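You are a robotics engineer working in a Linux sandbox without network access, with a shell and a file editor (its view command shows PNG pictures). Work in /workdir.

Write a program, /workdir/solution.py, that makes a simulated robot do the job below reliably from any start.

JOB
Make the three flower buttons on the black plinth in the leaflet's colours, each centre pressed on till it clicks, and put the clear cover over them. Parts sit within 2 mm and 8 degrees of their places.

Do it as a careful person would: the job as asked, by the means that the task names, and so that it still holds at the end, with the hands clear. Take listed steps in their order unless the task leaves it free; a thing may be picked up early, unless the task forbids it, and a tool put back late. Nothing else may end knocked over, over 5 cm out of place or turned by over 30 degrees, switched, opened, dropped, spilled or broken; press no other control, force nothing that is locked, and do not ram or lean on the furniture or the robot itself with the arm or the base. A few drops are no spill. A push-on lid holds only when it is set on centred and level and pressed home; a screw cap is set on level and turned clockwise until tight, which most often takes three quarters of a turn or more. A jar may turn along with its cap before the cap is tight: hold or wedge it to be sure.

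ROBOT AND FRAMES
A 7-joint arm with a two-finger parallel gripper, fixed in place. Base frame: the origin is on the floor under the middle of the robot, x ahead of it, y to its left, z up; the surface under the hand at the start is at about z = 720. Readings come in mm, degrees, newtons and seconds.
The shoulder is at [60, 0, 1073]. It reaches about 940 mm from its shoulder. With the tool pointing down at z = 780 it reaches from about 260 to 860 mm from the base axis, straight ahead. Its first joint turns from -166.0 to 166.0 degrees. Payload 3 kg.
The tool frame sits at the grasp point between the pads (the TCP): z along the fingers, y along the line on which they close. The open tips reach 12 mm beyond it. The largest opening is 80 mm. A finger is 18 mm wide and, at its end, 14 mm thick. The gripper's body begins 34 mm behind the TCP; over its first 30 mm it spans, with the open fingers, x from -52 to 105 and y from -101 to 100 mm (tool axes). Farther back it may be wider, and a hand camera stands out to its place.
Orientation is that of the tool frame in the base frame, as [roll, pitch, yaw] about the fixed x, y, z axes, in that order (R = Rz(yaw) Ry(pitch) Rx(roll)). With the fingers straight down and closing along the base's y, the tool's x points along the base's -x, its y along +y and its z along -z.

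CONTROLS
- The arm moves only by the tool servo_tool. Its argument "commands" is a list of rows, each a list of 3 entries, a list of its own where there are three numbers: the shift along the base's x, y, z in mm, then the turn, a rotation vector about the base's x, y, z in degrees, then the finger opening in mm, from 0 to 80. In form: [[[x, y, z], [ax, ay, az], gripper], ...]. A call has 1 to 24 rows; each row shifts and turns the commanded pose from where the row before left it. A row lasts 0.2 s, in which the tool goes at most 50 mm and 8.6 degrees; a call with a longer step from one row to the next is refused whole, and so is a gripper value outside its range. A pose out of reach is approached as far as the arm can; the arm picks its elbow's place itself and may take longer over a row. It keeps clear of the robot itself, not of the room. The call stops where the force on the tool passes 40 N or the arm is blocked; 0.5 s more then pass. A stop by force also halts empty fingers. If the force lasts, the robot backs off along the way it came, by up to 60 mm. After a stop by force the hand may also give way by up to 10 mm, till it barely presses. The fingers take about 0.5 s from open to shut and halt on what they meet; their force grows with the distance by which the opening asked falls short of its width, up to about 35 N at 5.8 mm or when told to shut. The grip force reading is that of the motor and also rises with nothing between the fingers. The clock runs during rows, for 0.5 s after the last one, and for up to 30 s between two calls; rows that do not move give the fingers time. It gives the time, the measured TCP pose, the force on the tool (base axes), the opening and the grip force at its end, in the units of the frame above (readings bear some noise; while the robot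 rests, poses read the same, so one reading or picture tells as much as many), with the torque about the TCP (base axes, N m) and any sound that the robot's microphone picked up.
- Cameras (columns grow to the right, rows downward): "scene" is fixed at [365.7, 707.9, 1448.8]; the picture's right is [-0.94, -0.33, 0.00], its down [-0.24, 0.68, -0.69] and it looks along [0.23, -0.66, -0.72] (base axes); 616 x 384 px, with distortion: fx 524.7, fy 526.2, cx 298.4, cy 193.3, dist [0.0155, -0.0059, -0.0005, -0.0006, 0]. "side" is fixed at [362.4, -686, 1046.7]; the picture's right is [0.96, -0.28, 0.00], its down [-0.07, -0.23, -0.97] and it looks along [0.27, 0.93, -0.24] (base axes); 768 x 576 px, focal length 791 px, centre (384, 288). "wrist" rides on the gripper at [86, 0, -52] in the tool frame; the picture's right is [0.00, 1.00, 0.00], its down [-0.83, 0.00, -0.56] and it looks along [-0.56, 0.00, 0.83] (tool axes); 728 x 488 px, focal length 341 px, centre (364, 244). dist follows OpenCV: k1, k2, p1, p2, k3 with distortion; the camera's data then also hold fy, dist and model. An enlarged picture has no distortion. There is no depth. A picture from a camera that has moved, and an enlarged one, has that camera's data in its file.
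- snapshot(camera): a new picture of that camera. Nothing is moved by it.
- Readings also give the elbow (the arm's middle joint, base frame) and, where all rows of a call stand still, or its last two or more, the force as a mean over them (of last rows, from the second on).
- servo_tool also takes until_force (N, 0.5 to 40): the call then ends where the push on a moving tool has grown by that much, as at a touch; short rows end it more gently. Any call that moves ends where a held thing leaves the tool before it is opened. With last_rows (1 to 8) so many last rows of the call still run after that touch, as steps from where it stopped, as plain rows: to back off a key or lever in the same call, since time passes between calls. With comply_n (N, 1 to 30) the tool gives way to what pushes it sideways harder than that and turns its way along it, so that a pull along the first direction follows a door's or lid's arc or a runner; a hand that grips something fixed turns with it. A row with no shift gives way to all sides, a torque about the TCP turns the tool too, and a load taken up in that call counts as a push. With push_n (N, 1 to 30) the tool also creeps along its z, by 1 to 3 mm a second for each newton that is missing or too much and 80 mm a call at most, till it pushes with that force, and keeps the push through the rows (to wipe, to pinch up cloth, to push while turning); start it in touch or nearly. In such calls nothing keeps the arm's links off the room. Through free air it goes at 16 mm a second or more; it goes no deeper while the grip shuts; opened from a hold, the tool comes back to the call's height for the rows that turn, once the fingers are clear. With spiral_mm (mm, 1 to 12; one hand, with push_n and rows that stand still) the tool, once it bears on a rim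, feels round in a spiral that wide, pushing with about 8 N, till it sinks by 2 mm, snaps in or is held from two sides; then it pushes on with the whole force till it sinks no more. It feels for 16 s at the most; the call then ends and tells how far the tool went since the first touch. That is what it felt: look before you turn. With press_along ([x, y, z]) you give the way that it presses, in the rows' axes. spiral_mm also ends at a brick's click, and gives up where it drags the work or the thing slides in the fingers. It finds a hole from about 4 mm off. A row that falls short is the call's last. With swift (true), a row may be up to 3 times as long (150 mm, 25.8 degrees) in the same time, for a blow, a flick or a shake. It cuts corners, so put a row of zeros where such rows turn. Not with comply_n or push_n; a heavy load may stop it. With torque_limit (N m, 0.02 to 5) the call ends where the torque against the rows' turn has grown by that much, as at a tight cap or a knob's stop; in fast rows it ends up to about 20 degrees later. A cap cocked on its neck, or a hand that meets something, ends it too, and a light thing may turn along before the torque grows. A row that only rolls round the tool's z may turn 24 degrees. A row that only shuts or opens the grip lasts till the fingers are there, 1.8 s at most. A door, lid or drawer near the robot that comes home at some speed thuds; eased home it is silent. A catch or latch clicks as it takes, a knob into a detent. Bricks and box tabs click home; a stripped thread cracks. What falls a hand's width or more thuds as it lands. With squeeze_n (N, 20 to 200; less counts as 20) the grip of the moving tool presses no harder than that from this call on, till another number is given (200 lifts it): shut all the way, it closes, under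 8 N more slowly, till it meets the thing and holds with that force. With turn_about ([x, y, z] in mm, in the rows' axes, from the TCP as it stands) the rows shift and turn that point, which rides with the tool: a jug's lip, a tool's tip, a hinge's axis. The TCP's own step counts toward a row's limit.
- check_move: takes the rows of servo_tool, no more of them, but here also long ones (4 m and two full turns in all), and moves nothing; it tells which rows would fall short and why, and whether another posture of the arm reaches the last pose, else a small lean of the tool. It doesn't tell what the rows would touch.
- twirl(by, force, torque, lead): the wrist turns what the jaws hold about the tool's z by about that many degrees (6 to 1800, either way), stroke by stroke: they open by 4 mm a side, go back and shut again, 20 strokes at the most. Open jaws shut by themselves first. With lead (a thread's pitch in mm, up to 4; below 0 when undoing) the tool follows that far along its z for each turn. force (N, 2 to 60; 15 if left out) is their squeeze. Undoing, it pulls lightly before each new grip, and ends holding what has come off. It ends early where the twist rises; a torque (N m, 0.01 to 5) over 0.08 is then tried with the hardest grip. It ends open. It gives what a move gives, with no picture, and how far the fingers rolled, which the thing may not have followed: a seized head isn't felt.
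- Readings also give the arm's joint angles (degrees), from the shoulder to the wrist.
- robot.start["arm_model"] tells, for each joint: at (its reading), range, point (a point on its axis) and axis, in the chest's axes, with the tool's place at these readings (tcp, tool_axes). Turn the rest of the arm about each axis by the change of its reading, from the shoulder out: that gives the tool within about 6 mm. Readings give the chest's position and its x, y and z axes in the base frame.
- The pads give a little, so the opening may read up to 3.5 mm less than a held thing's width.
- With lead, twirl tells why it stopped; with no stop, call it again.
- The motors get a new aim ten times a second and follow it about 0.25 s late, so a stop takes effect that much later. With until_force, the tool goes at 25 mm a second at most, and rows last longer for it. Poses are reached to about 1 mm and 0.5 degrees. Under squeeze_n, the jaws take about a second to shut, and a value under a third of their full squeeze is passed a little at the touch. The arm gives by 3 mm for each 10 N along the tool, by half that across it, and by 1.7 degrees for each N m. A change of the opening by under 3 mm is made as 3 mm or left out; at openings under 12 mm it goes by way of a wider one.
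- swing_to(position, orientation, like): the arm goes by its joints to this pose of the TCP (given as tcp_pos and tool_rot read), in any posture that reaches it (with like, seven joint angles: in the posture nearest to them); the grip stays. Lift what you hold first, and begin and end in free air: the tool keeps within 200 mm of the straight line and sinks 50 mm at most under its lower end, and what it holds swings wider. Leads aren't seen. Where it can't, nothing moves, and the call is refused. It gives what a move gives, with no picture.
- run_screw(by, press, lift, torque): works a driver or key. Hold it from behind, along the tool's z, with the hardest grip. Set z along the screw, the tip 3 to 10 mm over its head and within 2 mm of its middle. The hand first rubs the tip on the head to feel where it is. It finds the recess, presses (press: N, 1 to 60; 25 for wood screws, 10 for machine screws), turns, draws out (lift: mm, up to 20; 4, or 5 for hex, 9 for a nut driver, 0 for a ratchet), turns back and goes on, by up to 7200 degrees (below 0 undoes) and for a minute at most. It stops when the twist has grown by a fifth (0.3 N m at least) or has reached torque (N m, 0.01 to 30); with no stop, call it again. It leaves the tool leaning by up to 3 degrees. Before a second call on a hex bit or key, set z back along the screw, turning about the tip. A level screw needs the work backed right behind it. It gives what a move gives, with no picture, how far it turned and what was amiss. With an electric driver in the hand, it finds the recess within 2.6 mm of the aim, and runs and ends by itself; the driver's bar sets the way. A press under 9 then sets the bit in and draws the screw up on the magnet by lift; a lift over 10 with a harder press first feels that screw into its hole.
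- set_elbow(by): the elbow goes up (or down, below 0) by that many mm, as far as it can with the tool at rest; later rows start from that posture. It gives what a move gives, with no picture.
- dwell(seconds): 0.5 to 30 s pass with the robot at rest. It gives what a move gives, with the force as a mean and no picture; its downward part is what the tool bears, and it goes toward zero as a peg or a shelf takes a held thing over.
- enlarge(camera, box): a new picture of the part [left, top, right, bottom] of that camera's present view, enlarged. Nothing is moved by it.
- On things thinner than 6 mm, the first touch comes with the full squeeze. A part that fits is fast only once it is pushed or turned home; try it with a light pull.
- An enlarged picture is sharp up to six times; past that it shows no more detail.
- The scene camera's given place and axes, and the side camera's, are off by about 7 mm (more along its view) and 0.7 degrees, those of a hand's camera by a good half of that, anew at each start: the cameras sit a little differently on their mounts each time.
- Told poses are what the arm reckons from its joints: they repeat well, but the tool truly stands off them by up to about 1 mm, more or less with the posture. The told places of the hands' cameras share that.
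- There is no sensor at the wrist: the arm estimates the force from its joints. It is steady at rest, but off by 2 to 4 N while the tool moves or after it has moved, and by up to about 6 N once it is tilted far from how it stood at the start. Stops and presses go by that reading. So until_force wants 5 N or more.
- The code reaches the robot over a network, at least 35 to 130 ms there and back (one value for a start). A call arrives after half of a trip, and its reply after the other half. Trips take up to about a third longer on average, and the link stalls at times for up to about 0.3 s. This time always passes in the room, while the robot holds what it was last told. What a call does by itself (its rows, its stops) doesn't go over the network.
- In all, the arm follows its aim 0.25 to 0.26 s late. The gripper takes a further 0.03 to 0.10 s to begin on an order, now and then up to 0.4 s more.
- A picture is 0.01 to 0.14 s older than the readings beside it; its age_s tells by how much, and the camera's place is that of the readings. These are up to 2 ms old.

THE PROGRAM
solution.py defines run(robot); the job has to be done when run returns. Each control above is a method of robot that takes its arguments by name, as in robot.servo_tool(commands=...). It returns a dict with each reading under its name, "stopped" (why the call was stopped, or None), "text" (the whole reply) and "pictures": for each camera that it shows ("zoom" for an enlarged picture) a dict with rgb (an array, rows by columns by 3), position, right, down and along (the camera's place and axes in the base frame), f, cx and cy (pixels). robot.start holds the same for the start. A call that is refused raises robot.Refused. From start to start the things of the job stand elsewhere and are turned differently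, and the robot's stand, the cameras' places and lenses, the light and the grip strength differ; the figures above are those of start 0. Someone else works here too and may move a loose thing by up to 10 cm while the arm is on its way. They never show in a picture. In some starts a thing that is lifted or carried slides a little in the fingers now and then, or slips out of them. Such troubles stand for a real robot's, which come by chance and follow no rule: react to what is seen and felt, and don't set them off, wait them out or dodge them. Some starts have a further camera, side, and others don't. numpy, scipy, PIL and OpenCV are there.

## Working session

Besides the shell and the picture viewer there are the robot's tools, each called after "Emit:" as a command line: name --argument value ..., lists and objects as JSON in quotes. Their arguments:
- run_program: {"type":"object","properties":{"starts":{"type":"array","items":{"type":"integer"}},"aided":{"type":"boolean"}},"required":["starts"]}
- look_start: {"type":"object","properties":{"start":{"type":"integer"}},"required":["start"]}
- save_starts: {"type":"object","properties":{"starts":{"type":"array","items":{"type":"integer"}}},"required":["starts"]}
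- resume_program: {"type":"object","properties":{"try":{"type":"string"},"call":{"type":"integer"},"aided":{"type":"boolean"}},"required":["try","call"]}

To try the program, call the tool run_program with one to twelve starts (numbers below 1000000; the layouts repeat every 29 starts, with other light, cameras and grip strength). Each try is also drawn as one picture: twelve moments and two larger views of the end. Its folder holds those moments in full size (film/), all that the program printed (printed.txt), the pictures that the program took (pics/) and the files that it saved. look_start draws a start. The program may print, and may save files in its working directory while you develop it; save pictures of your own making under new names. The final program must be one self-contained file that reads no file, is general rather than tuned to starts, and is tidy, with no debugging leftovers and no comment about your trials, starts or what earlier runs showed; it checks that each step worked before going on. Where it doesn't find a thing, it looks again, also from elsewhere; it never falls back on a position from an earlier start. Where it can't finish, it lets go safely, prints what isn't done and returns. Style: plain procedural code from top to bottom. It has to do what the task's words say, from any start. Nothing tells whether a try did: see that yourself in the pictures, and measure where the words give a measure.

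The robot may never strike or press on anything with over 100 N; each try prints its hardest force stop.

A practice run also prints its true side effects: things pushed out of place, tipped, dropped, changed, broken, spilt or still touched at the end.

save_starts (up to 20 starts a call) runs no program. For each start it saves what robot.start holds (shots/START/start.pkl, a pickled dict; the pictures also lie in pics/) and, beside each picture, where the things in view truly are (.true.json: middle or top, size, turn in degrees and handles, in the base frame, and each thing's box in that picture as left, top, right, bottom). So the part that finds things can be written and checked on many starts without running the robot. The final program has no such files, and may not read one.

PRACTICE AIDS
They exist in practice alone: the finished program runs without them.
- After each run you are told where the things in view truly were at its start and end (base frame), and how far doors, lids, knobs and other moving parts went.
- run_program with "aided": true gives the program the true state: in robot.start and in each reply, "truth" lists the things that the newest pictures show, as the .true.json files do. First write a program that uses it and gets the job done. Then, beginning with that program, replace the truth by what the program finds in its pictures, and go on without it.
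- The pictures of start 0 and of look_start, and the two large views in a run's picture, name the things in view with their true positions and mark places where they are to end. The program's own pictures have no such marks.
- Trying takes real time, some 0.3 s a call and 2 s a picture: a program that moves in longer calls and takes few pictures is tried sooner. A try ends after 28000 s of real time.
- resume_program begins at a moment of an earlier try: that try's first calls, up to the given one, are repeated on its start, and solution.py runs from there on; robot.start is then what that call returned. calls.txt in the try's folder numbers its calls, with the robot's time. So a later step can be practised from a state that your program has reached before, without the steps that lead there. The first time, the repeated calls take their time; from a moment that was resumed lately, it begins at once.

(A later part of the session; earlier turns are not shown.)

```bash
cd /workdir; cat dev/p1_geom.py dev/p2_vision.py
```

```text
"""Make three flower buttons on the plinth as the leaflet shows and put the clear cover over them.

Lengths are in mm and angles in degrees. A pose is a 4 x 4 matrix into the base frame.
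"""
import cv2
import numpy as np
from scipy.ndimage import gaussian_filter1d
from scipy.optimize import least_squares
from scipy.spatial.transform import Rotation

TABLE = 720.0

# The plinth's frame: origin in the mouth of the middle hole, x along the row, the label on the -y side.
PLINTH_TOP = 27.0
SEATS = (-55.0, 0.0, 55.0)
STEP = (83.5, 24.5, 6.0)
BASE = (100.0, 40.0)
HOLE_RADIUS = 5.6

# A back's origin is the middle of its disc's upper face, a ring's its middle (a petal along x),
# a centre's the middle of its underside and the cover's the middle of its top.
DISC_RADIUS, POST_RADIUS, POST_HEIGHT, SHANK_RADIUS, BACK_FOOT = 12.0, 3.5, 11.0, 4.9, 9.0
TIPPED = 38.0
PETALS = {"large": (12.35, 8.65), "small": (8.9, 6.1)}
RING_ON_PEG = 22.5
CENTRE_PROFILE = ((7.5, 0.0), (7.5, 6.2), (7.1, 7.4), (6.1, 8.5), (4.4, 9.4), (2.3, 9.9), (0.1, 10.0))
COVER = (87.5, 28.5, 34.0)

TIP = 12.0
SHOULDER = np.array([60.0, 0.0, 1073.0])

state = {}


# ---------------------------------------------------------------- geometry

def shift(x=0.0, y=0.0, z=0.0):
    pose = np.eye(4)
    pose[:3, 3] = x, y, z
    return pose


def turn(x=0.0, y=0.0, z=0.0):
    """The pose of a rotation vector."""
    pose = np.eye(4)
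    pose[:3, :3] = Rotation.from_rotvec([x, y, z], degrees=True).as_matrix()
    return pose


def inverse(pose):
    return np.linalg.inv(pose)


def apply(pose, points):
    return np.asarray(points, float) @ pose[:3, :3].T + pose[:3, 3]


def nudged(pose, change):
    """The pose shifted by change[:3] and turned about its own origin by change[3:], in base axes."""
    result = turn(*change[3:]) @ pose
    result[:3, 3] = pose[:3, 3] + change[:3]
    return result


def difference(start, end):
    """The change that nudges one pose into another."""
    rotation = Rotation.from_matrix(end[:3, :3] @ start[:3, :3].T).as_rotvec(degrees=True)
    return np.r_[end[:3, 3] - start[:3, 3], rotation]


def direction(angle):
    angle = np.radians(angle)
    return np.stack([np.cos(angle), np.sin(angle), np.zeros_like(angle)], -1)


def bearing(vector):
    return float(np.degrees(np.arctan2(vector[1], vector[0])))


def wrapped(angle, period=360.0):
    return (angle + period / 2) % period - period / 2


def unit(vectors):
    return vectors / (np.linalg.norm(vectors, axis=-1, keepdims=True) + 1e-12)


def apart(a, b):
    """The level distance between two poses."""
    return float(np.linalg.norm(a[:2, 3] - b[:2, 3]))


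def tilt_of(pose):
    return float(np.degrees(np.arccos(np.clip(abs(pose[2, 2]), 0, 1))))


def lean_onto(axis):
    """The rotation vector that takes the vertical onto this axis."""
    normal = np.cross([0.0, 0.0, 1.0], axis)
    return unit(normal) * np.degrees(np.arctan2(np.linalg.norm(normal), axis[2]))


def tool_pose(place, heading, lean=(0.0, 0.0, 0.0)):
    """Fingers down with the hand camera looking toward the heading, then leant."""
    return shift(*place) @ turn(*lean) @ turn(z=heading) @ turn(y=180.0)


def tool_angles(pose):
    """Heading and lean of a tool pose, the heading counted within the wrist's range."""
    lean = lean_onto(-pose[:3, 2])
    heading = bearing(-(turn(*-lean) @ pose)[:3, 0])
    middle = bearing(pose[:3, 3]) + 45.0
    return middle + wrapped(heading - middle), lean


# ---------------------------------------------------------------- pictures

def told_pose(picture):
    pose = shift(*picture["position"])
    axes = np.column_stack([picture["right"], picture["down"], picture["along"]])
    pose[:3, :3] = Rotation.from_matrix(axes).as_matrix()
    return pose


def mount_pose(error):
    return shift(*error[:3]) @ turn(*error[3:])


def hand_view(picture):
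    """A picture of the hand camera, with the camera's true pose and the fingers that stand in it."""
    told = told_pose(picture)
    return {"rgb": np.ascontiguousarray(picture["rgb"]), "told": told, "pose": told @ state["mount"],
            "f": picture["f"], "middle": np.array([picture["cx"], picture["cy"]]) - 0.5,
            "tool": state["tool"], "opening": state["opening"]}


def project(view, points):
    local = (np.asarray(points, float) - view["pose"][:3, 3]) @ view["pose"][:3, :3]
    return view["middle"] + view["f"] * local[..., :2] / np.maximum(local[..., 2:], 1.0)


def pixels_per_mm(view, point):
    return view["f"] / max((point - view["pose"][:3, 3]) @ view["pose"][:3, 2], 1.0)


def sample(image, pixels):
    """The image at these pixels, which may have any shape."""
    flat = pixels.reshape(-1, 2).astype(np.float32)
    padded = np.resize(flat, (-(-len(flat) // 1024), 1024, 2))
    values = cv2.remap(image, padded, None, cv2.INTER_LINEAR, borderMode=cv2.BORDER_REPLICATE)
    return values.reshape(-1, *image.shape[2:])[:len(flat)].reshape(pixels.shape[:-1] + image.shape[2:])


def finger_boxes(opening):
    """Boxes (low corner, high corner) in the tool frame that the fingers fill."""
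    inner = opening / 2
    one = [((-9, inner, -8), (9, inner + 14.5, 7.5)), ((-6.5, inner, 7.5), (6.5, inner + 14.5, TIP)),
           ((-10, inner + 9, -18), (10, inner + 21, -8)), ((-11, inner + 12, -34), (11, inner + 27, -18))]
    other = [((low[0], -high[1], low[2]), (high[0], -low[1], high[2])) for low, high in one]
    return np.array(one + other, float)


def in_sight(view, points, margin=0.8):
    """Which points lie in the picture and are not behind a finger."""
    pixels = project(view, points)
    rows, columns = view["rgb"].shape[:2]
    seen = (pixels > 3).all(-1) & (pixels < [columns - 4, rows - 4]).all(-1)
    into_tool = inverse(view["tool"])
    eye = apply(into_tool, view["pose"][:3, 3])
    rays = apply(into_tool, points) - eye + 1e-9
    for low, high in finger_boxes(view["opening"]):
        a, b = (low - margin - eye) / rays, (high + margin - eye) / rays
        enter, leave = np.minimum(a, b).max(-1), np.maximum(a, b).min(-1)
        seen &= ~((enter < leave) & (enter < 1.0))
    return seen


def tones(view, kind):
    """Log brightness and two colour shares, weighted for the edges of this kind of thing."""
    if "tones" not in view:
        rgb = cv2.GaussianBlur(view["rgb"].astype(np.float32), (0, 0), 0.8) + 10.0
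        total = rgb.sum(2)
        view["tones"] = np.dstack([np.log(total), (rgb[..., 0] - rgb[..., 1]) / total,
                                   (rgb[..., 1] - rgb[..., 2]) / total])
    weights = (0.35, 4.0, 4.0) if kind in PETALS else (1.0, 1.5, 1.5)
    return view["tones"] * np.float32(weights)


def edge_field(image, blur, faint):
    """Per pixel the doubled angle of the edge's normal as a vector, near 1 long where the edge is clear."""
    smooth = cv2.GaussianBlur(image, (0, 0), blur)
    gx, gy = (cv2.Sobel(smooth, cv2.CV_32F, a, 1 - a, scale=blur / 8).reshape(*image.shape[:2], -1) for a in (1, 0))
    xx, yy, xy = (gx * gx).sum(2), (gy * gy).sum(2), (gx * gy).sum(2)
    return np.dstack([xx - yy, 2 * xy]) / (xx + yy + faint ** 2)[..., None]


def doubled(normals):
    return np.stack([normals[..., 0] ** 2 - normals[..., 1] ** 2, 2 * normals[..., 0] * normals[..., 1]], -1)


# ---------------------------------------------------------------- outlines of the things
# Each gives, in the thing's frame and for an eye in that frame, rows of:
# a point on an edge, the edge's direction, and +1, -1 or 0 where its left is brighter, darker or either.

def circle(radius, z, count, sign=0.0, x=0.0):
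    angles = np.arange(count) * 360.0 / count
    return np.c_[radius * direction(angles) + [x, 0, z], direction(angles + 90), np.full(count, sign)]


def line(start, end, spacing, sign=0.0, trim=0.0):
    start, end = np.array(start, float), np.array(end, float)
    length = np.linalg.norm(end - start)
    count = max(int(round((length - 2 * trim) / spacing)), 1)
    along = trim + (np.arange(count) + 0.5) / count * (length - 2 * trim)
    way = unit(end - start)
    return np.c_[start + along[:, None] * way, np.tile(way, (count, 1)), np.full(count, sign)]


def rectangle(half_x, half_y, z, spacing, trim=3.0):
    corners = [(half_x, -half_y, z), (half_x, half_y, z), (-half_x, half_y, z), (-half_x, -half_y, z)]
    return np.vstack([line(corners[i], corners[(i + 1) % 4], spacing, trim=trim) for i in range(4)])


def behind_cylinder(points, eye, radius, low, high):
    """Which points an upright cylinder about the z axis hides from the eye."""
    rays = eye - points
    heights = np.linspace(low, high, 8)[:, None]
    part = (heights - points[:, 2]) / np.where(abs(rays[:, 2]) < 1e-6, 1e-6, rays[:, 2])
    crossing = points[:, :2] + part[..., None] * rays[:, :2]
    return ((part > 0) & (np.linalg.norm(crossing, axis=-1) < radius)).any(0)


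def post_outline(eye, bare_from):
    side = POST_RADIUS * direction(bearing(eye) + 90.0)
    edges = [circle(2.5, POST_HEIGHT, 20, 1.0)]
    if np.hypot(*eye[:2]) > 0.4 * abs(eye[2]):
        edges += [line(s * side + [0, 0, bare_from + 0.5], s * side + [0, 0, POST_HEIGHT - 1.8], 0.8) for s in (1, -1)]
    return np.vstack(edges)


def back_outline(eye):
    if eye[2] < 0:
        rim = circle(DISC_RADIUS, -2.0, 72, -1.0)
        rim = rim[~behind_cylinder(rim[:, :3], eye, SHANK_RADIUS + 0.7, -BACK_FOOT, -2.5)]
        return np.vstack([rim, circle(SHANK_RADIUS - 0.6, -BACK_FOOT, 20)])
    rim = circle(DISC_RADIUS, 0.0, 72, 1.0)
    rim = rim[~behind_cylinder(rim[:, :3], eye, POST_RADIUS + 0.7, 0.5, POST_HEIGHT)]
    return np.vstack([rim, post_outline(eye, 0.0)])


def ring_outline(eye, kind):
    offset, radius = PETALS[kind]
    rounding = 1.4
    petals = np.repeat(np.arange(5) * 72.0, 17)
    angles = petals + np.tile(np.linspace(-72, 72, 17), 5)
    spine = offset * direction(petals) + (radius - rounding) * direction(angles)
    along = direction(angles + 90)
    outward = unit(np.cross(along, eye - spine)) * np.sign(eye[2])
    return np.c_[spine + rounding * outward, along, np.zeros(len(spine))]


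def centre_outline(eye):
    surface = np.vstack([circle(radius, z, 48)[:, :3] for radius, z in CENTRE_PROFILE])
    ahead = unit(np.array([0, 0, 5.0]) - eye)
    right = unit(np.cross(ahead, [0.3, 0.2, 1.0]))
    rays = surface - eye
    flat = 100 * np.c_[rays @ right, rays @ np.cross(ahead, right)] / (rays @ ahead)[:, None]
    order = cv2.convexHull(flat.astype(np.float32), returnPoints=False)[:, 0]
    order = np.r_[order, order[0]]
    run = np.r_[0, np.cumsum(np.linalg.norm(np.diff(flat[order], axis=0), axis=1))]
    steps = np.linspace(0, run[-1], 64, endpoint=False)
    points = np.column_stack([np.interp(steps, run, surface[order, axis]) for axis in range(3)])
    return np.c_[points, unit(np.roll(points, -1, 0) - np.roll(points, 1, 0)), np.zeros(len(points))]


def plinth_outline(eye):
    """The step's upper edges and the holes, without what the parts already set on it hide."""
    edges = [rectangle(STEP[0], STEP[1], 0.0, 3.0)]
    edges += [circle(HOLE_RADIUS, 0.0, 36, -1.0, x) for x, stack in zip(SEATS, state["stacks"]) if not stack]
    edges = np.vstack(edges)
    for x, stack in zip(SEATS, state["stacks"]):
        for radius, top in ((13.0, 2.0), (22.0, 5.0), (16.0, 8.0), (8.5, 18.0))[:len(stack)]:
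            edges = edges[~behind_cylinder(edges[:, :3] - [x, 0, 0], eye - [x, 0, 0], radius, 0.1, top)]
    return edges


def cover_outline(eye):
    half_x, half_y, height = COVER
    edges = [rectangle(half_x, half_y, 0.0, 2.5), rectangle(half_x, half_y, -height, 2.5)]
    return np.vstack(edges)


def outline(kind, eye):
    if kind in PETALS:
        return ring_outline(eye, kind)
    if kind == "post":
        return post_outline(eye, 6.0)
    return {"back": back_outline, "centre": centre_outline, "plinth": plinth_outline, "cover": cover_outline}[kind](eye)


def visible_outline(view, kind, pose):
    """Points of the thing's outline that the view shows: own frame, pixels, pixel normals and signs."""
    edges = outline(kind, apply(inverse(pose), view["pose"][:3, 3]))
    edges = edges[in_sight(view, apply(pose, edges[:, :3]))]
    pixels = project(view, apply(pose, edges[:, :3]))
    along = unit(project(view, apply(pose, edges[:, :3] + 0.1 * edges[:, 3:6])) - pixels)
    return edges[:, :3], pixels, np.c_[along[:, 1], -along[:, 0]], edges[:, 6]


# ---------------------------------------------------------------- fitting outlines to pictures

def field_of(view, kind, point, blur):
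    blur = round(max(blur * pixels_per_mm(view, point), 1.0) * 2) / 2
    key = ("field", kind in PETALS, blur)
    if key not in view:
        view[key] = edge_field(tones(view, kind), blur, 0.012)
    return view[key]


def agreement(views, kind, pose):
    """From 0 to 1: how well the pictures' edges run along the thing's outline."""
    votes = []
    for view in views:
        _, pixels, normals, _ = visible_outline(view, kind, pose)
        if len(pixels):
            votes.append((sample(field_of(view, kind, pose[:3, 3], 0.15), pixels) * doubled(normals)).sum(1))
    votes = np.concatenate(votes) if votes else np.zeros(0)
    return float(votes.sum() / max(len(votes), 20))


def best_shift(views, kind, pose, span, step=0.5):
    """The level shift within the span at which the outline meets most edges: (score, pose)."""
    offsets = np.arange(-span, span + 0.01, step)
    grid = np.stack(np.meshgrid(offsets, offsets, [0.0]), -1).reshape(-1, 3)
    total, count = np.zeros(len(grid)), 0
    for view in views:
        points, _, normals, _ = visible_outline(view, kind, pose)
        if len(points):
            pixels = project(view, apply(pose, points)[None] + grid[:, None])
            total += (sample(field_of(view, kind, pose[:3, 3], 0.7 * step), pixels) * doubled(normals)).sum((1, 2))
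            count += len(points)
    best = int(np.argmax(total))
    return total[best] / max(count, 20), shift(*grid[best]) @ pose


def find_edges(view, kind, pose, reach):
    """The picture's edges within reach of the outline: own points, found pixels, normals, px per mm, weights."""
    points, pixels, normals, signs = visible_outline(view, kind, pose)
    scale = pixels_per_mm(view, pose[:3, 3])
    if not len(points):
        return points, pixels, normals, scale, signs
    reach = max(reach * scale, 2.5)
    across = np.linspace(-1.25, 1.25, 51) * reach
    along = np.linspace(-1, 1, 5) * max(0.3 * scale, 1.0)
    spots = (pixels[:, None, None] + across[None, :, None, None] * normals[:, None, None]
             + along[None, None, :, None] * (normals[:, ::-1] * [1, -1])[:, None, None])
    spacing = across[1] - across[0]
    blur = max(1.0, 0.08 * scale, 0.08 * reach) / spacing
    slope = gaussian_filter1d(sample(tones(view, kind), spots).mean(2), blur, axis=1, order=1, mode="nearest") * blur
    strength = np.linalg.norm(slope, axis=2) * (signs[:, None] * slope[..., 0] >= 0)
    peaks = np.zeros_like(strength)
    peaks[:, 1:-1] = strength[:, 1:-1] * (strength[:, 1:-1] >= np.maximum(strength[:, :-2], strength[:, 2:]))
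    index = np.clip(np.argmax(peaks * np.exp(-(across / reach) ** 2), 1), 1, len(across) - 2)
    before, peak, after = (strength[np.arange(len(index)), index + k] for k in (-1, 0, 1))
    fine = np.clip(0.5 * (after - before) / np.maximum(2 * peak - before - after, 1e-9), -0.5, 0.5)
    weights = peak ** 2 / (peak ** 2 + 0.012 ** 2) * (index > 1)
    return points, pixels + normals * (across[index] + fine * spacing)[:, None], normals, scale, weights


def edge_misses(view, pose, edges):
    points, pixels, normals, scale, _ = edges
    return ((project(view, apply(pose, points)) - pixels) * normals).sum(1) / scale


def fit(views, kind, pose, slack, reaches=(1.5, 0.8, 0.5, 0.4), prior=None):
    """The pose at which the outline lies on the edges. The slack says how far it may be from the prior."""
    prior = pose if prior is None else prior
    slack = np.array(slack, float)
    for reach in reaches:
        edges = [find_edges(view, kind, pose, reach) for view in views]
        weights = np.concatenate([e[4] for e in edges])
        for _ in range(4):
            trials = [pose] + [nudged(pose, 0.01 * row) for row in np.eye(6)]
            misses = np.array([np.concatenate([edge_misses(v, trial, e) for v, e in zip(views, edges)]) for trial in trials])
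            slopes = (misses[1:] - misses[0]) / 0.01
            trust = weights / (1 + (misses[0] / (0.3 * reach)) ** 2) ** 2 / 0.3 ** 2
            normal = (slopes * trust) @ slopes.T + np.diag(slack ** -2)
            pull = (slopes * trust) @ misses[0] + difference(prior, pose) / slack ** 2
            pose = nudged(pose, -np.linalg.solve(normal, pull))
    return pose


def best_fit(views, kind, guesses, span, slack, step=0.5):
    """Try each guess within the span and fit the most promising ones: (agreement, pose)."""
    ranked = sorted((best_shift(views, kind, guess, span, step) for guess in guesses), key=lambda pair: -pair[0])
    poses = [fit(views, kind, pose, slack) for score, pose in ranked[:3] if score >= 0.75 * ranked[0][0]] or [guesses[0]]
    return max(((agreement(views, kind, pose), pose) for pose in poses), key=lambda pair: pair[0])


def solve_mount(views, plinth, height):
    """The hand camera's error on its mount and the plinth's pose, from views of it at a known height."""
    error, misses = np.zeros(6), np.zeros(1)
    poses = [best_fit([view], "plinth", [plinth @ turn(z=a) for a in (-2, -1, 0, 1, 2)], 14,
                      (5, 5, 4, 0.5, 0.5, 2), 1.0)[1] for view in views]
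    for reach in (0.8, 0.6, 0.5):
        edges = [find_edges(view, "plinth", pose, reach) for view, pose in zip(views, poses)]

        def residuals(values):
            mount, pose = mount_pose(values[:6]), nudged(plinth, values[6:])
            rows = [edge_misses({**v, "pose": v["told"] @ mount}, pose, e) * np.sqrt(e[4]) for v, e in zip(views, edges)]
            priors = np.r_[values[:3] / 4.0, values[3:6] / 0.5, (pose[2, 3] - height) / 0.01, lean_onto(pose[:3, 2])[:2] / 0.05]
            return np.concatenate(rows + [0.2 * priors])

        solution = least_squares(residuals, np.r_[error, 0, 0, height - plinth[2, 3], 0, 0, 0], loss="soft_l1", f_scale=0.2)
        error, plinth, misses = solution.x[:6], nudged(plinth, solution.x[6:]), solution.fun
        for view in views:
            view["pose"] = view["told"] @ mount_pose(error)
        poses = [fit([view], "plinth", plinth, (1, 1, 0.3, 0.1, 0.1, 0.3)) for view in views]
    return error, plinth, max(apart(pose, plinth) for pose in poses)
```

```bash
cd /workdir; cat dev/p3_motion.py dev/p5_job.py
```

```text
# ---------------------------------------------------------------- what the hand must keep clear of

def box_points(low, high, spacing):
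    """Points on the faces of a box."""
    axes = [np.linspace(a, b, int(np.ceil((b - a) / spacing)) + 1) for a, b in zip(low, high)]
    points = np.stack(np.meshgrid(*axes), -1).reshape(-1, 3)
    return points[(np.isclose(points, low) | np.isclose(points, high)).any(1)]


def finger_points(opening):
    return np.vstack([box_points(low, high, 4.0) for low, high in finger_boxes(opening)])


BODY_POINTS = np.vstack([
    box_points((-22, -102, -60), (22, 102, -34), 12.0), box_points((-32, -110, -105), (32, 104, -60), 20.0),
    box_points((-53, -22, -102), (-32, 22, -56), 15.0), box_points((-62, -62, -240), (62, 62, -105), 30.0),
    apply(shift(94, 0, -64) @ turn(y=-34.0), box_points((-15, -15, -15), (15, 15, 15), 10.0))])

# Per kind its solids: half length and half width (no width where it is round), bottom and top.
SOLIDS = {"back": [(DISC_RADIUS, 0, -BACK_FOOT, 0), (POST_RADIUS, 0, 0, POST_HEIGHT)], "centre": [(7.5, 0, 0, 10)],
          "large": [(21, 0, -1.5, 1.5)], "small": [(15, 0, -1.5, 1.5)], "cover": [(COVER[0], COVER[1], -COVER[2], 0)],
          "plinth": [(BASE[0], BASE[1], -PLINTH_TOP, -STEP[2]), (STEP[0], STEP[1], -STEP[2], 0)]}


def distance_to(points, kind, pose):
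    """The least distance of the points from a thing, below 0 inside it."""
    local = apply(inverse(pose), points)
    least = np.inf
    for half_x, half_y, bottom, top in SOLIDS[kind]:
        level = abs(local[:, :2]) - [half_x, half_y] if half_y else np.hypot(*local[:, :2].T)[:, None] - half_x
        beyond = np.c_[level, abs(local[:, 2] - (top + bottom) / 2) - (top - bottom) / 2]
        least = min(least, (np.linalg.norm(np.maximum(beyond, 0), axis=1) + np.minimum(beyond.max(1), 0)).min())
    return least


def leaflet_gap(points):
    """The least distance of the points from the leaflet's plane, which is taken to go on sideways."""
    return apply(inverse(state["leaflet"]), points)[:, 2].min() if "leaflet" in state else np.inf


def clearance(tool, opening, skip=()):
    """The hand's least distance from the leaflet and the known things, and its body's from the table."""
    body = apply(tool, BODY_POINTS)
    points = np.vstack([body, apply(tool, finger_points(opening))])
    least = min(leaflet_gap(points) - 3.0, body[:, 2].min() - TABLE - 3.0)
    points = points[points[:, 2] < TABLE + 80.0]
    for thing in state["things"]:
        if len(points) and not any(thing is other for other in skip) and apart(tool, thing["pose"]) < 260.0:
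            least = min(least, distance_to(points, thing["kind"], thing["pose"]))
    return least


def spare_reach(tool):
    """By how much the arm could stretch farther in this pose."""
    flange = tool[:3, 3] - 207.0 * tool[:3, 2] - SHOULDER
    along = flange @ tool[:3, 2]
    return 719.0 - np.hypot(along, np.sqrt(flange @ flange - along ** 2) - 88.0)


def awkwardness(tool):
    """A cost for wrist headings far from the natural one; infinite out of reach."""
    heading = tool_angles(tool)[0] - bearing(tool[:3, 3])
    if not -92.0 <= heading <= 190.0 or spare_reach(tool) < 4.0:
        return np.inf
    return abs(heading) / 90.0 + max(12.0 - spare_reach(tool), 0.0) / 4.0


# ---------------------------------------------------------------- moving

OVER_THE_SHOULDER = ((-380, 250, 1200, 10), (-380, -50, 1200, 30), (-60, -150, 1330, 30), (200, -150, 1330, 15), (450, 0, 1150, 0))


def note(reply):
    """Keep the readings of a reply."""
    tool = shift(*reply["tcp_pos"])
    tool[:3, :3] = Rotation.from_euler("xyz", reply["tool_rot"], degrees=True).as_matrix()
    state.update(tool=tool, opening=reply["opening"], force=np.array(reply["ft_force"], float))
    state["clicks"] += reply["text"].lower().count("click")
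    return reply


def servo(changes, **options):
    """Send rows of (shift, turn); stop at the first call that is stopped."""
    rows = rows_of(changes)
    for first in range(0, len(rows), 24):
        reply = note(state["robot"].servo_tool(commands=rows[first:first + 24], **options))
        if reply["stopped"]:
            break
    return reply


def poses_between(start, end, step):
    (heading, lean), (last_heading, last_lean) = tool_angles(start), tool_angles(end)
    way = end[:3, 3] - start[:3, 3]
    angle = np.hypot(last_heading - heading, np.linalg.norm(last_lean - lean))
    count = int(np.ceil(max(np.linalg.norm(way) / step, angle / 7.5, 1.0)))
    return [tool_pose(start[:3, 3] + t * way, heading + t * (last_heading - heading), lean + t * (last_lean - lean))
            for t in np.arange(1, count + 1) / count]


def move(*targets, step=35.0, rest=1, **options):
    """Go in straight lines through the targets."""
    poses = [state["tool"]]
    for target in targets:
        poses += poses_between(poses[-1], target, step)
    return servo([difference(a, b) for a, b in zip(poses, poses[1:])] + [np.zeros(6)] * rest, **options)


def settle(target, within=0.3):
    """Land on the target. The arm skips tiny steps, so each correction rides on a small bob."""
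    bob = np.array([0, 0, 2.5, 0, 0, 0])
    for attempt in range(8):
        miss = difference(state["tool"], target)
        if np.hypot(*miss[:2]) < within + 0.03 * attempt and abs(miss[2]) < 0.7 and np.linalg.norm(miss[3:]) < 0.6:
            return
        servo([bob + miss, -bob])


def set_grip(opening):
    state["grip"] = float(np.clip(opening, 0.0, 80.0))
    return servo([np.zeros(6)] * 3)


def at_height(pose, z):
    return shift(z=z - pose[2, 3]) @ pose


def travel(target, opening=None, hanging=0.0):
    """Rise over the things, go across, keeping off the leaflet, and come down on the target."""
    here = state["tool"]
    lowest = min(apply(pose, np.vstack([BODY_POINTS, [0, 0, TIP + hanging]]))[:, 2].min() - pose[2, 3] for pose in (here, target))
    height = max(TABLE + 62.0 - lowest, min(here[2, 3], target[2, 3]))
    start, end = (at_height(pose, max(pose[2, 3], height)) for pose in (here, target))
    across = [end]
    if "leaflet" in state:
        away = unit(state["leaflet"][:3, 2] * [1, 1, 0])
        gap = min(leaflet_gap(apply(pose, BODY_POINTS)) for pose in poses_between(start, end, 20.0))
        if gap < min(12.0, *(leaflet_gap(apply(pose, BODY_POINTS)) - 1.0 for pose in (start, end))):
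            across = [shift(*away * (25.0 - gap)) @ pose for pose in (start, end)] + [end]
    if start[2, 3] > here[2, 3] + 3.0:
        move(start, step=20.0, rest=0)
    if opening is not None:
        state["grip"] = opening
    return move(*across, target, rest=2)


def rows_of(changes):
    return [[[float(v) for v in change[:3]], [float(v) for v in change[3:]], float(state["grip"])] for change in changes]


def reachable(*targets):
    poses = [state["tool"], *targets]
    reply = state["robot"].check_move(commands=rows_of([difference(a, b) for a, b in zip(poses, poses[1:])]))
    return "would fall short" not in reply


def swing(target):
    """Go to a pose in free air by the joints, into the arm's natural posture."""
    angles = Rotation.from_matrix(target[:3, :3]).as_euler("xyz", degrees=True)
    try:
        note(state["robot"].swing_to(position=target[:3, 3].tolist(), orientation=angles.tolist(),
                                     like=[bearing(target[:3, 3]), 0, 0, 130, 0, 50, 0]))
    except state["robot"].Refused:
        move(target)


def unwind(target):
    """Reach the first pose. An arm that begins behind the robot's mast has to come over the shoulder."""
    if state["tool"][0, 3] < 0 and not reachable(at_height(target, state["tool"][2, 3])):
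        way = [state["tool"]] + [tool_pose(place, heading) for *place, heading in OVER_THE_SHOULDER]
        for start, end in zip(way, way[1:]):
            servo([difference(start, end) / 12] * 12)
    swing(target)


def look(points, margin=6.0):
    """An enlarged hand-camera picture of these points, or None if they lie outside its view."""
    lens = state["lens"]
    pixels = project({**lens, "pose": state["tool"] @ state["camera"] @ state["mount"]}, points)
    distance = np.linalg.norm(np.mean(points, 0) - apply(state["tool"], state["camera"][:3, 3]))
    size = np.array(lens["size"], float)
    low, high = pixels.min(0) - margin * lens["f"] / distance, pixels.max(0) + margin * lens["f"] / distance
    low, high = np.clip(low, 0, size), np.clip(high, 0, size)
    if (high - low < 6).any():
        return None
    half = size / 2 * np.clip(((high - low) / size).max(), 1 / 6, 1.0)
    middle = np.clip((low + high) / 2, half, size - half)
    box = [int(round(v)) for v in (*(middle - half), *(middle + half))]
    return hand_view(state["robot"].enlarge(camera="wrist", box=box)["pictures"]["zoom"])


def look_at(kind, pose, margin=6.0):
    """The views (one or none) of a thing from where the hand stands."""
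    corners = [box_points((-x, -(y or x), bottom), (x, y or x, top), 1000.0) for x, y, bottom, top in SOLIDS[kind][-1 if kind == "plinth" else 0:]]
    view = look(apply(pose, np.vstack(corners)), margin)
    return [view] if view else []


def viewpoint(point, height, ahead, heading=None):
    """A free pose in reach with the TCP that high over the point and up to that far beyond it."""
    heading = bearing(point) if heading is None else heading
    pose = tool_pose(point + [0, 0, height] + ahead * direction(heading), heading)
    for _ in range(40):
        if spare_reach(pose) > 15.0 and leaflet_gap(apply(pose, BODY_POINTS)) > 20.0:
            break
        pose = shift(*-6.0 * direction(bearing(point))) @ pose
    return pose


# ---------------------------------------------------------------- picking up

# Per kind: the width between the pads, the opening to come in with, and the fingertips' level in its frame.
GRIPS = {"back": (7.0, 17.0, 1.3), "large": (39.7, 50.0, -3.5), "small": (28.3, 38.0, -2.6),
         "centre": (15.0, 22.0, 1.3), "cover": (57.0, 70.0, -13.0)}
TIP_CORNERS = np.array([(x, y, z) for y in (-1, 1) for x, z in ((-9, 7), (-5, TIP), (5, TIP), (9, 7))], float)
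RESTING = (3.0, 3.0, 0.4, 0.3, 0.3, 10.0)
IN_HAND = (1.5, 1.5, 1.0, 4.0, 4.0, 4.0)


def grasp_pose(thing, heading, lean):
    """The tool with its pads about the thing's axis and its lowest fingertip at the proper level."""
    kind, pose = thing["kind"], thing["pose"]
    width, _, level = GRIPS[kind]
    tool = tool_pose((0, 0, 0), heading, lean)
    local = np.eye(4)
    local[:3, :3] = pose[:3, :3].T @ tool[:3, :3]
    local = shift(*-apply(local, [0, 0, 8.0])) @ local
    lowest = apply(local, TIP_CORNERS * [1, width / 2, 1])[:, 2].min()
    tool = pose @ shift(z=level - lowest) @ local
    if kind in PETALS:
        offset, radius = PETALS[kind]
        side = np.sign(np.cos(np.radians(5 * (bearing(inverse(pose)[:3, :3] @ tool[:3, 1])))))
        tool = tool @ shift(y=side * (offset + radius - width / 2))
    return tool


def grasp_headings(thing):
    yaw = bearing(thing["pose"][:3, 0])
    if thing["kind"] in PETALS:
        return yaw + 18.0 + 36.0 * np.arange(10)
    return yaw + np.array([0.0, 180.0]) if thing["kind"] == "cover" else bearing(thing["pose"][:3, 3]) + np.arange(-90.0, 181.0, 15.0)


def plan_grasp(thing):
    """The best heading and lean to take the thing with, or None."""
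    kind, pose = thing["kind"], thing["pose"]
    opening = GRIPS[kind][1]
    outward = -direction(bearing(pose[:3, 3]) + 90.0)
    own = lean_onto(pose[:3, 2]) if tilt_of(pose) > 10.0 else np.zeros(3)
    leans = [own * share for share in (1.0, 0.75, 0.5)] if own.any() else [outward * tilt for tilt in (0, 5, 10, 15, 20, 25, 30, 35)]
    options = []
    for lean in leans:
        for heading in grasp_headings(thing):
            tool = grasp_pose(thing, heading, lean)
            cost = awkwardness(tool)
            if np.isfinite(cost):
                askew = np.degrees(np.arcsin(abs(tool[:3, :2].T @ pose[:3, 2])))
                cost += askew[0] / 5.0 + askew[1] / 2.0
                options.append((cost, heading, lean, tool))
    best = (np.inf, None)
    for cost, heading, lean, tool in sorted(options, key=lambda option: option[0]):
        if cost < best[0]:
            gap = min(clearance(tool @ shift(z=-back), opening, [thing]) for back in (0.0, 12.0, 30.0))
            cost += 2.0 * max(5.0 - gap, 0.0) + 50.0 * (gap < 0.5) + clutter_cost(tool, opening)
            best = min(best, (cost, (heading, lean)), key=lambda pair: pair[0])
    return best[1]


def guesses_for(kind, pose):
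    """The ways in which a thing at about this pose may lie."""
    x, y = pose[:2, 3]
    if kind in PETALS:
        return [shift(x, y, pose[2, 3]) @ turn(z=yaw) for yaw in range(0, 72, 6)]
    if kind == "cover":
        return [pose @ turn(z=yaw) for yaw in range(-4, 5)]
    if kind == "centre":
        return [shift(x, y, TABLE)]
    tipped = [shift(x, y, TABLE + 9.0) @ turn(z=way) @ turn(y=TIPPED) for way in range(0, 360, 20)]
    return [shift(x, y, TABLE + BACK_FOOT)] + tipped


def slack_for(thing):
    return (3.0, 3.0, 1.0, 8.0, 8.0, 8.0) if tilt_of(thing["pose"]) > 10.0 else RESTING


def inspect(thing):
    """Look at the thing from above and fit it there: the views, or None if it is not in its place."""
    kind = thing["kind"]
    travel(viewpoint(thing["pose"][:3, 3], 130.0 if kind == "cover" else 85.0, 50.0), 80.0)
    views = look_at(kind, thing["pose"], 14.0)
    score, pose = best_fit(views, kind, guesses_for(kind, thing["pose"]), 8.0, RESTING)
    pose = fit(views, kind, pose, slack_for({"pose": pose}))
    if agreement(views, kind, pose) < 0.35:
        return None
    thing["pose"] = pose
    note_clutter(thing)
    return views


def see_held(thing, held):
    """Look at the thing in the fingers: its pose in the tool frame, or None if it is not seen there."""
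    kind = thing["kind"]
    pose = state["tool"] @ held
    views = look_at(kind, pose)
    pose = fit(views, kind, pose, IN_HAND, (3.0, 1.5, 0.8, 0.5, 0.4))
    return inverse(state["tool"]) @ pose if agreement(views, kind, pose) > 0.3 else None


def holding(kind):
    return GRIPS[kind][0] - 5.5 < state["opening"] < GRIPS[kind][0] + 3.5


def pick(thing):
    """Take the thing up: its pose in the tool frame, or None."""
    kind = thing["kind"]
    views = inspect(thing)
    plan = plan_grasp(thing) if views else None
    if plan is None:
        return None
    travel(grasp_pose(thing, *plan) @ shift(z=-32.0), GRIPS[kind][1])
    close_views = look_at(kind, thing["pose"])
    pose = fit(views + close_views, kind, thing["pose"], slack_for(thing))
    if agreement(close_views, kind, pose) < 0.3:
        return None
    thing["pose"] = pose
    tool = grasp_pose(thing, *plan)
    if move(tool @ shift(z=-2.5), step=5.0, rest=0, until_force=7.0)["stopped"]:
        move(tool @ shift(z=-32.0))
        return None
    move(tool)
    settle(tool)
    set_grip(0.0)
    held = inverse(state["tool"]) @ pose
    if not holding(kind):
        set_grip(GRIPS[kind][1])
        move(tool @ shift(z=-32.0))
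        return None
    move(shift(z=10.0) @ tool, step=5.0, rest=0)
    move(shift(z=45.0) @ tool, step=15.0)
    return see_held(thing, held) if holding(kind) else None


# ---------------------------------------------------------------- setting down

# Per kind: its origin's height over the plinth when seated, and how far over that it first meets its guide.
SEATED = {"back": (2.0, 7.0), "large": (3.5, 11.0), "small": (6.5, 8.0), "centre": (8.0, 5.0), "cover": (28.0, 6.0)}


def seat_poses(kind, seat):
    """All poses in which the part is rightly seated."""
    plinth = state["plinth"]["pose"]
    pose = plinth @ shift(SEATS[seat], 0, SEATED[kind][0])
    if kind in ("large", "small", "centre"):
        pose[:2, 3] = state["stacks"][seat][0]["pose"][:2, 3]
    yaws = {"large": np.arange(0, 360, 72), "small": np.arange(36, 360, 72), "cover": (0, 180)}.get(kind, np.arange(0, 360, 10))
    return [pose @ turn(z=yaw) for yaw in yaws]


def release_opening(kind):
    return GRIPS[kind][0] + 7.0


def plan_seat(thing, held, seat):
    """Which of the seat's poses suits the hand best."""
    kind, costs = thing["kind"], []
    for goal in seat_poses(kind, seat):
        tool = goal @ inverse(held)
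        cost = awkwardness(tool)
        if np.isfinite(cost):
            gap = clearance(tool, release_opening(kind), [thing, state["plinth"]] + state["stacks"][seat])
            cost += 2.0 * max(5.0 - gap, 0.0)
        costs.append(cost)
    return int(np.argmin(costs))


def see_post(seat):
    back = state["stacks"][seat][0]
    view = look(apply(back["pose"], [[0, 0, 8.0]]), 12.0)
    pose = fit([view], "post", back["pose"], (1.0, 1.0, 0.05, 0.1, 0.1, 0.1), (1.0, 0.6, 0.4))
    return agreement([view], "post", pose), pose


def place(thing, held, seat):
    kind = thing["kind"]
    choice = plan_seat(thing, held, seat)
    entry = SEATED[kind][1]
    hanging = 25.0 if kind == "cover" else 10.0
    goal = seat_poses(kind, seat)[choice]
    travel(shift(z=entry + (30.0 if kind == "cover" else 20.0)) @ goal @ inverse(held), hanging=hanging)
    held = see_held(thing, held)
    if held is None:
        return False
    if kind in ("back", "cover"):
        views = look_at("plinth", state["plinth"]["pose"])
        pose = fit(views, "plinth", state["plinth"]["pose"], (1.0, 1.0, 0.05, 0.02, 0.02, 0.5))
        agreement(views, "plinth", pose)
    else:
        see_post(seat)
    tool = goal @ inverse(held)
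    lowest_tip = apply(tool, TIP_CORNERS * [1, GRIPS[kind][0] / 2, 1])[:, 2].min()
    floor = state["plinth"]["pose"][2, 3] + {"back": 2.0, "large": 0.0, "small": 5.0, "centre": 8.0, "cover": -6.0}[kind]
    tool = shift(z=max(floor + 0.7 - lowest_tip, 0.0)) @ tool
    above = at_height(tool, (goal @ inverse(held))[2, 3] + entry + 2.5)
    move(above, step=10.0)
    settle(above, 0.25)
    move(tool, step=2.5, rest=0, until_force=6.0)
    if kind == "centre":
        clicks = state["clicks"]
        for _ in range(6):
            servo([np.array([0, 0, -2.0, 0, 0, 0])])
            if state["clicks"] > clicks or state["force"][2] > 30.0:
                break
        servo([np.array([0, 0, state["force"][2] / 3.3, 0, 0, 0])])
    set_grip(release_opening(kind))
    move(shift(z=32.0) @ state["tool"], step=10.0)
    views = look_at(kind, goal)
    thing["pose"] = fit(views, kind, goal, (1.0, 1.0, 0.3, 1.0, 1.0, 5.0))
    agreement(views, kind, thing["pose"])
    if kind != "cover":
        state["stacks"][seat].append(thing)
    return True


# ---------------------------------------------------------------- the job

def calibrate():
    """Touch the plinth for its height, then look at it from several sides to learn how the camera sits."""
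    plinth = state["plinth"]["pose"]
    middle = plinth[:3, 3]
    facing = bearing(middle)
    views = []
    for turned, height, ahead, aside in ((0, 115, 45, 55), (0, 115, 45, -55), (-75, 60, 0, 0), (0, 60, 0, 0), (80, 60, 0, 0), (150, 110, 0, 0)):
        point = middle + aside * direction(facing + 90.0)
        travel(viewpoint(point, height, ahead, facing + turned), 80.0)
        views += look_at("plinth", plinth, 10.0)
    spot = tool_pose(apply(plinth, [27.5, 0, TIP + 14.0]), facing)
    travel(spot, 0.0)
    move(shift(z=-22.0) @ spot, step=1.0, rest=0, until_force=6.0)
    servo([np.array([0, 0, -3.0, 0, 0, 0])])
    height = state["tool"][2, 3] - TIP
    move(spot)
    error, state["plinth"]["pose"], spread = solve_mount(views, plinth, height)
    state["mount"] = mount_pose(error)


def run(robot):
    wrist = robot.start["pictures"]["wrist"]
    state.clear()
    state.update(robot=robot, clicks=0, grip=80.0, mount=np.eye(4), stacks=[[], [], []], things=[])
    note(robot.start)
    state["camera"] = inverse(state["tool"]) @ told_pose(wrist)
    state["lens"] = {"f": wrist["f"], "middle": np.array([wrist["cx"], wrist["cy"]]), "size": wrist["rgb"].shape[1::-1]}
    survey()
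    calibrate()
    steps = [("back", None, seat) for seat in range(3)]
    steps += [("large", colour, seat) for seat, colour in enumerate(("orange", "pink", "green"))]
    steps += [("small", colour, seat) for seat, colour in enumerate(("white", "yellow", "red"))]
    steps += [("centre", None, seat) for seat in range(3)] + [("cover", None, 1)]
    for kind, colour, seat in steps:
        thing = next_thing(kind, colour)
        held = pick(thing)
        if held is None or not place(thing, held, seat):
            print("failed", kind, colour, seat)
            return
    travel(shift(z=100.0) @ state["tool"], 80.0)
```

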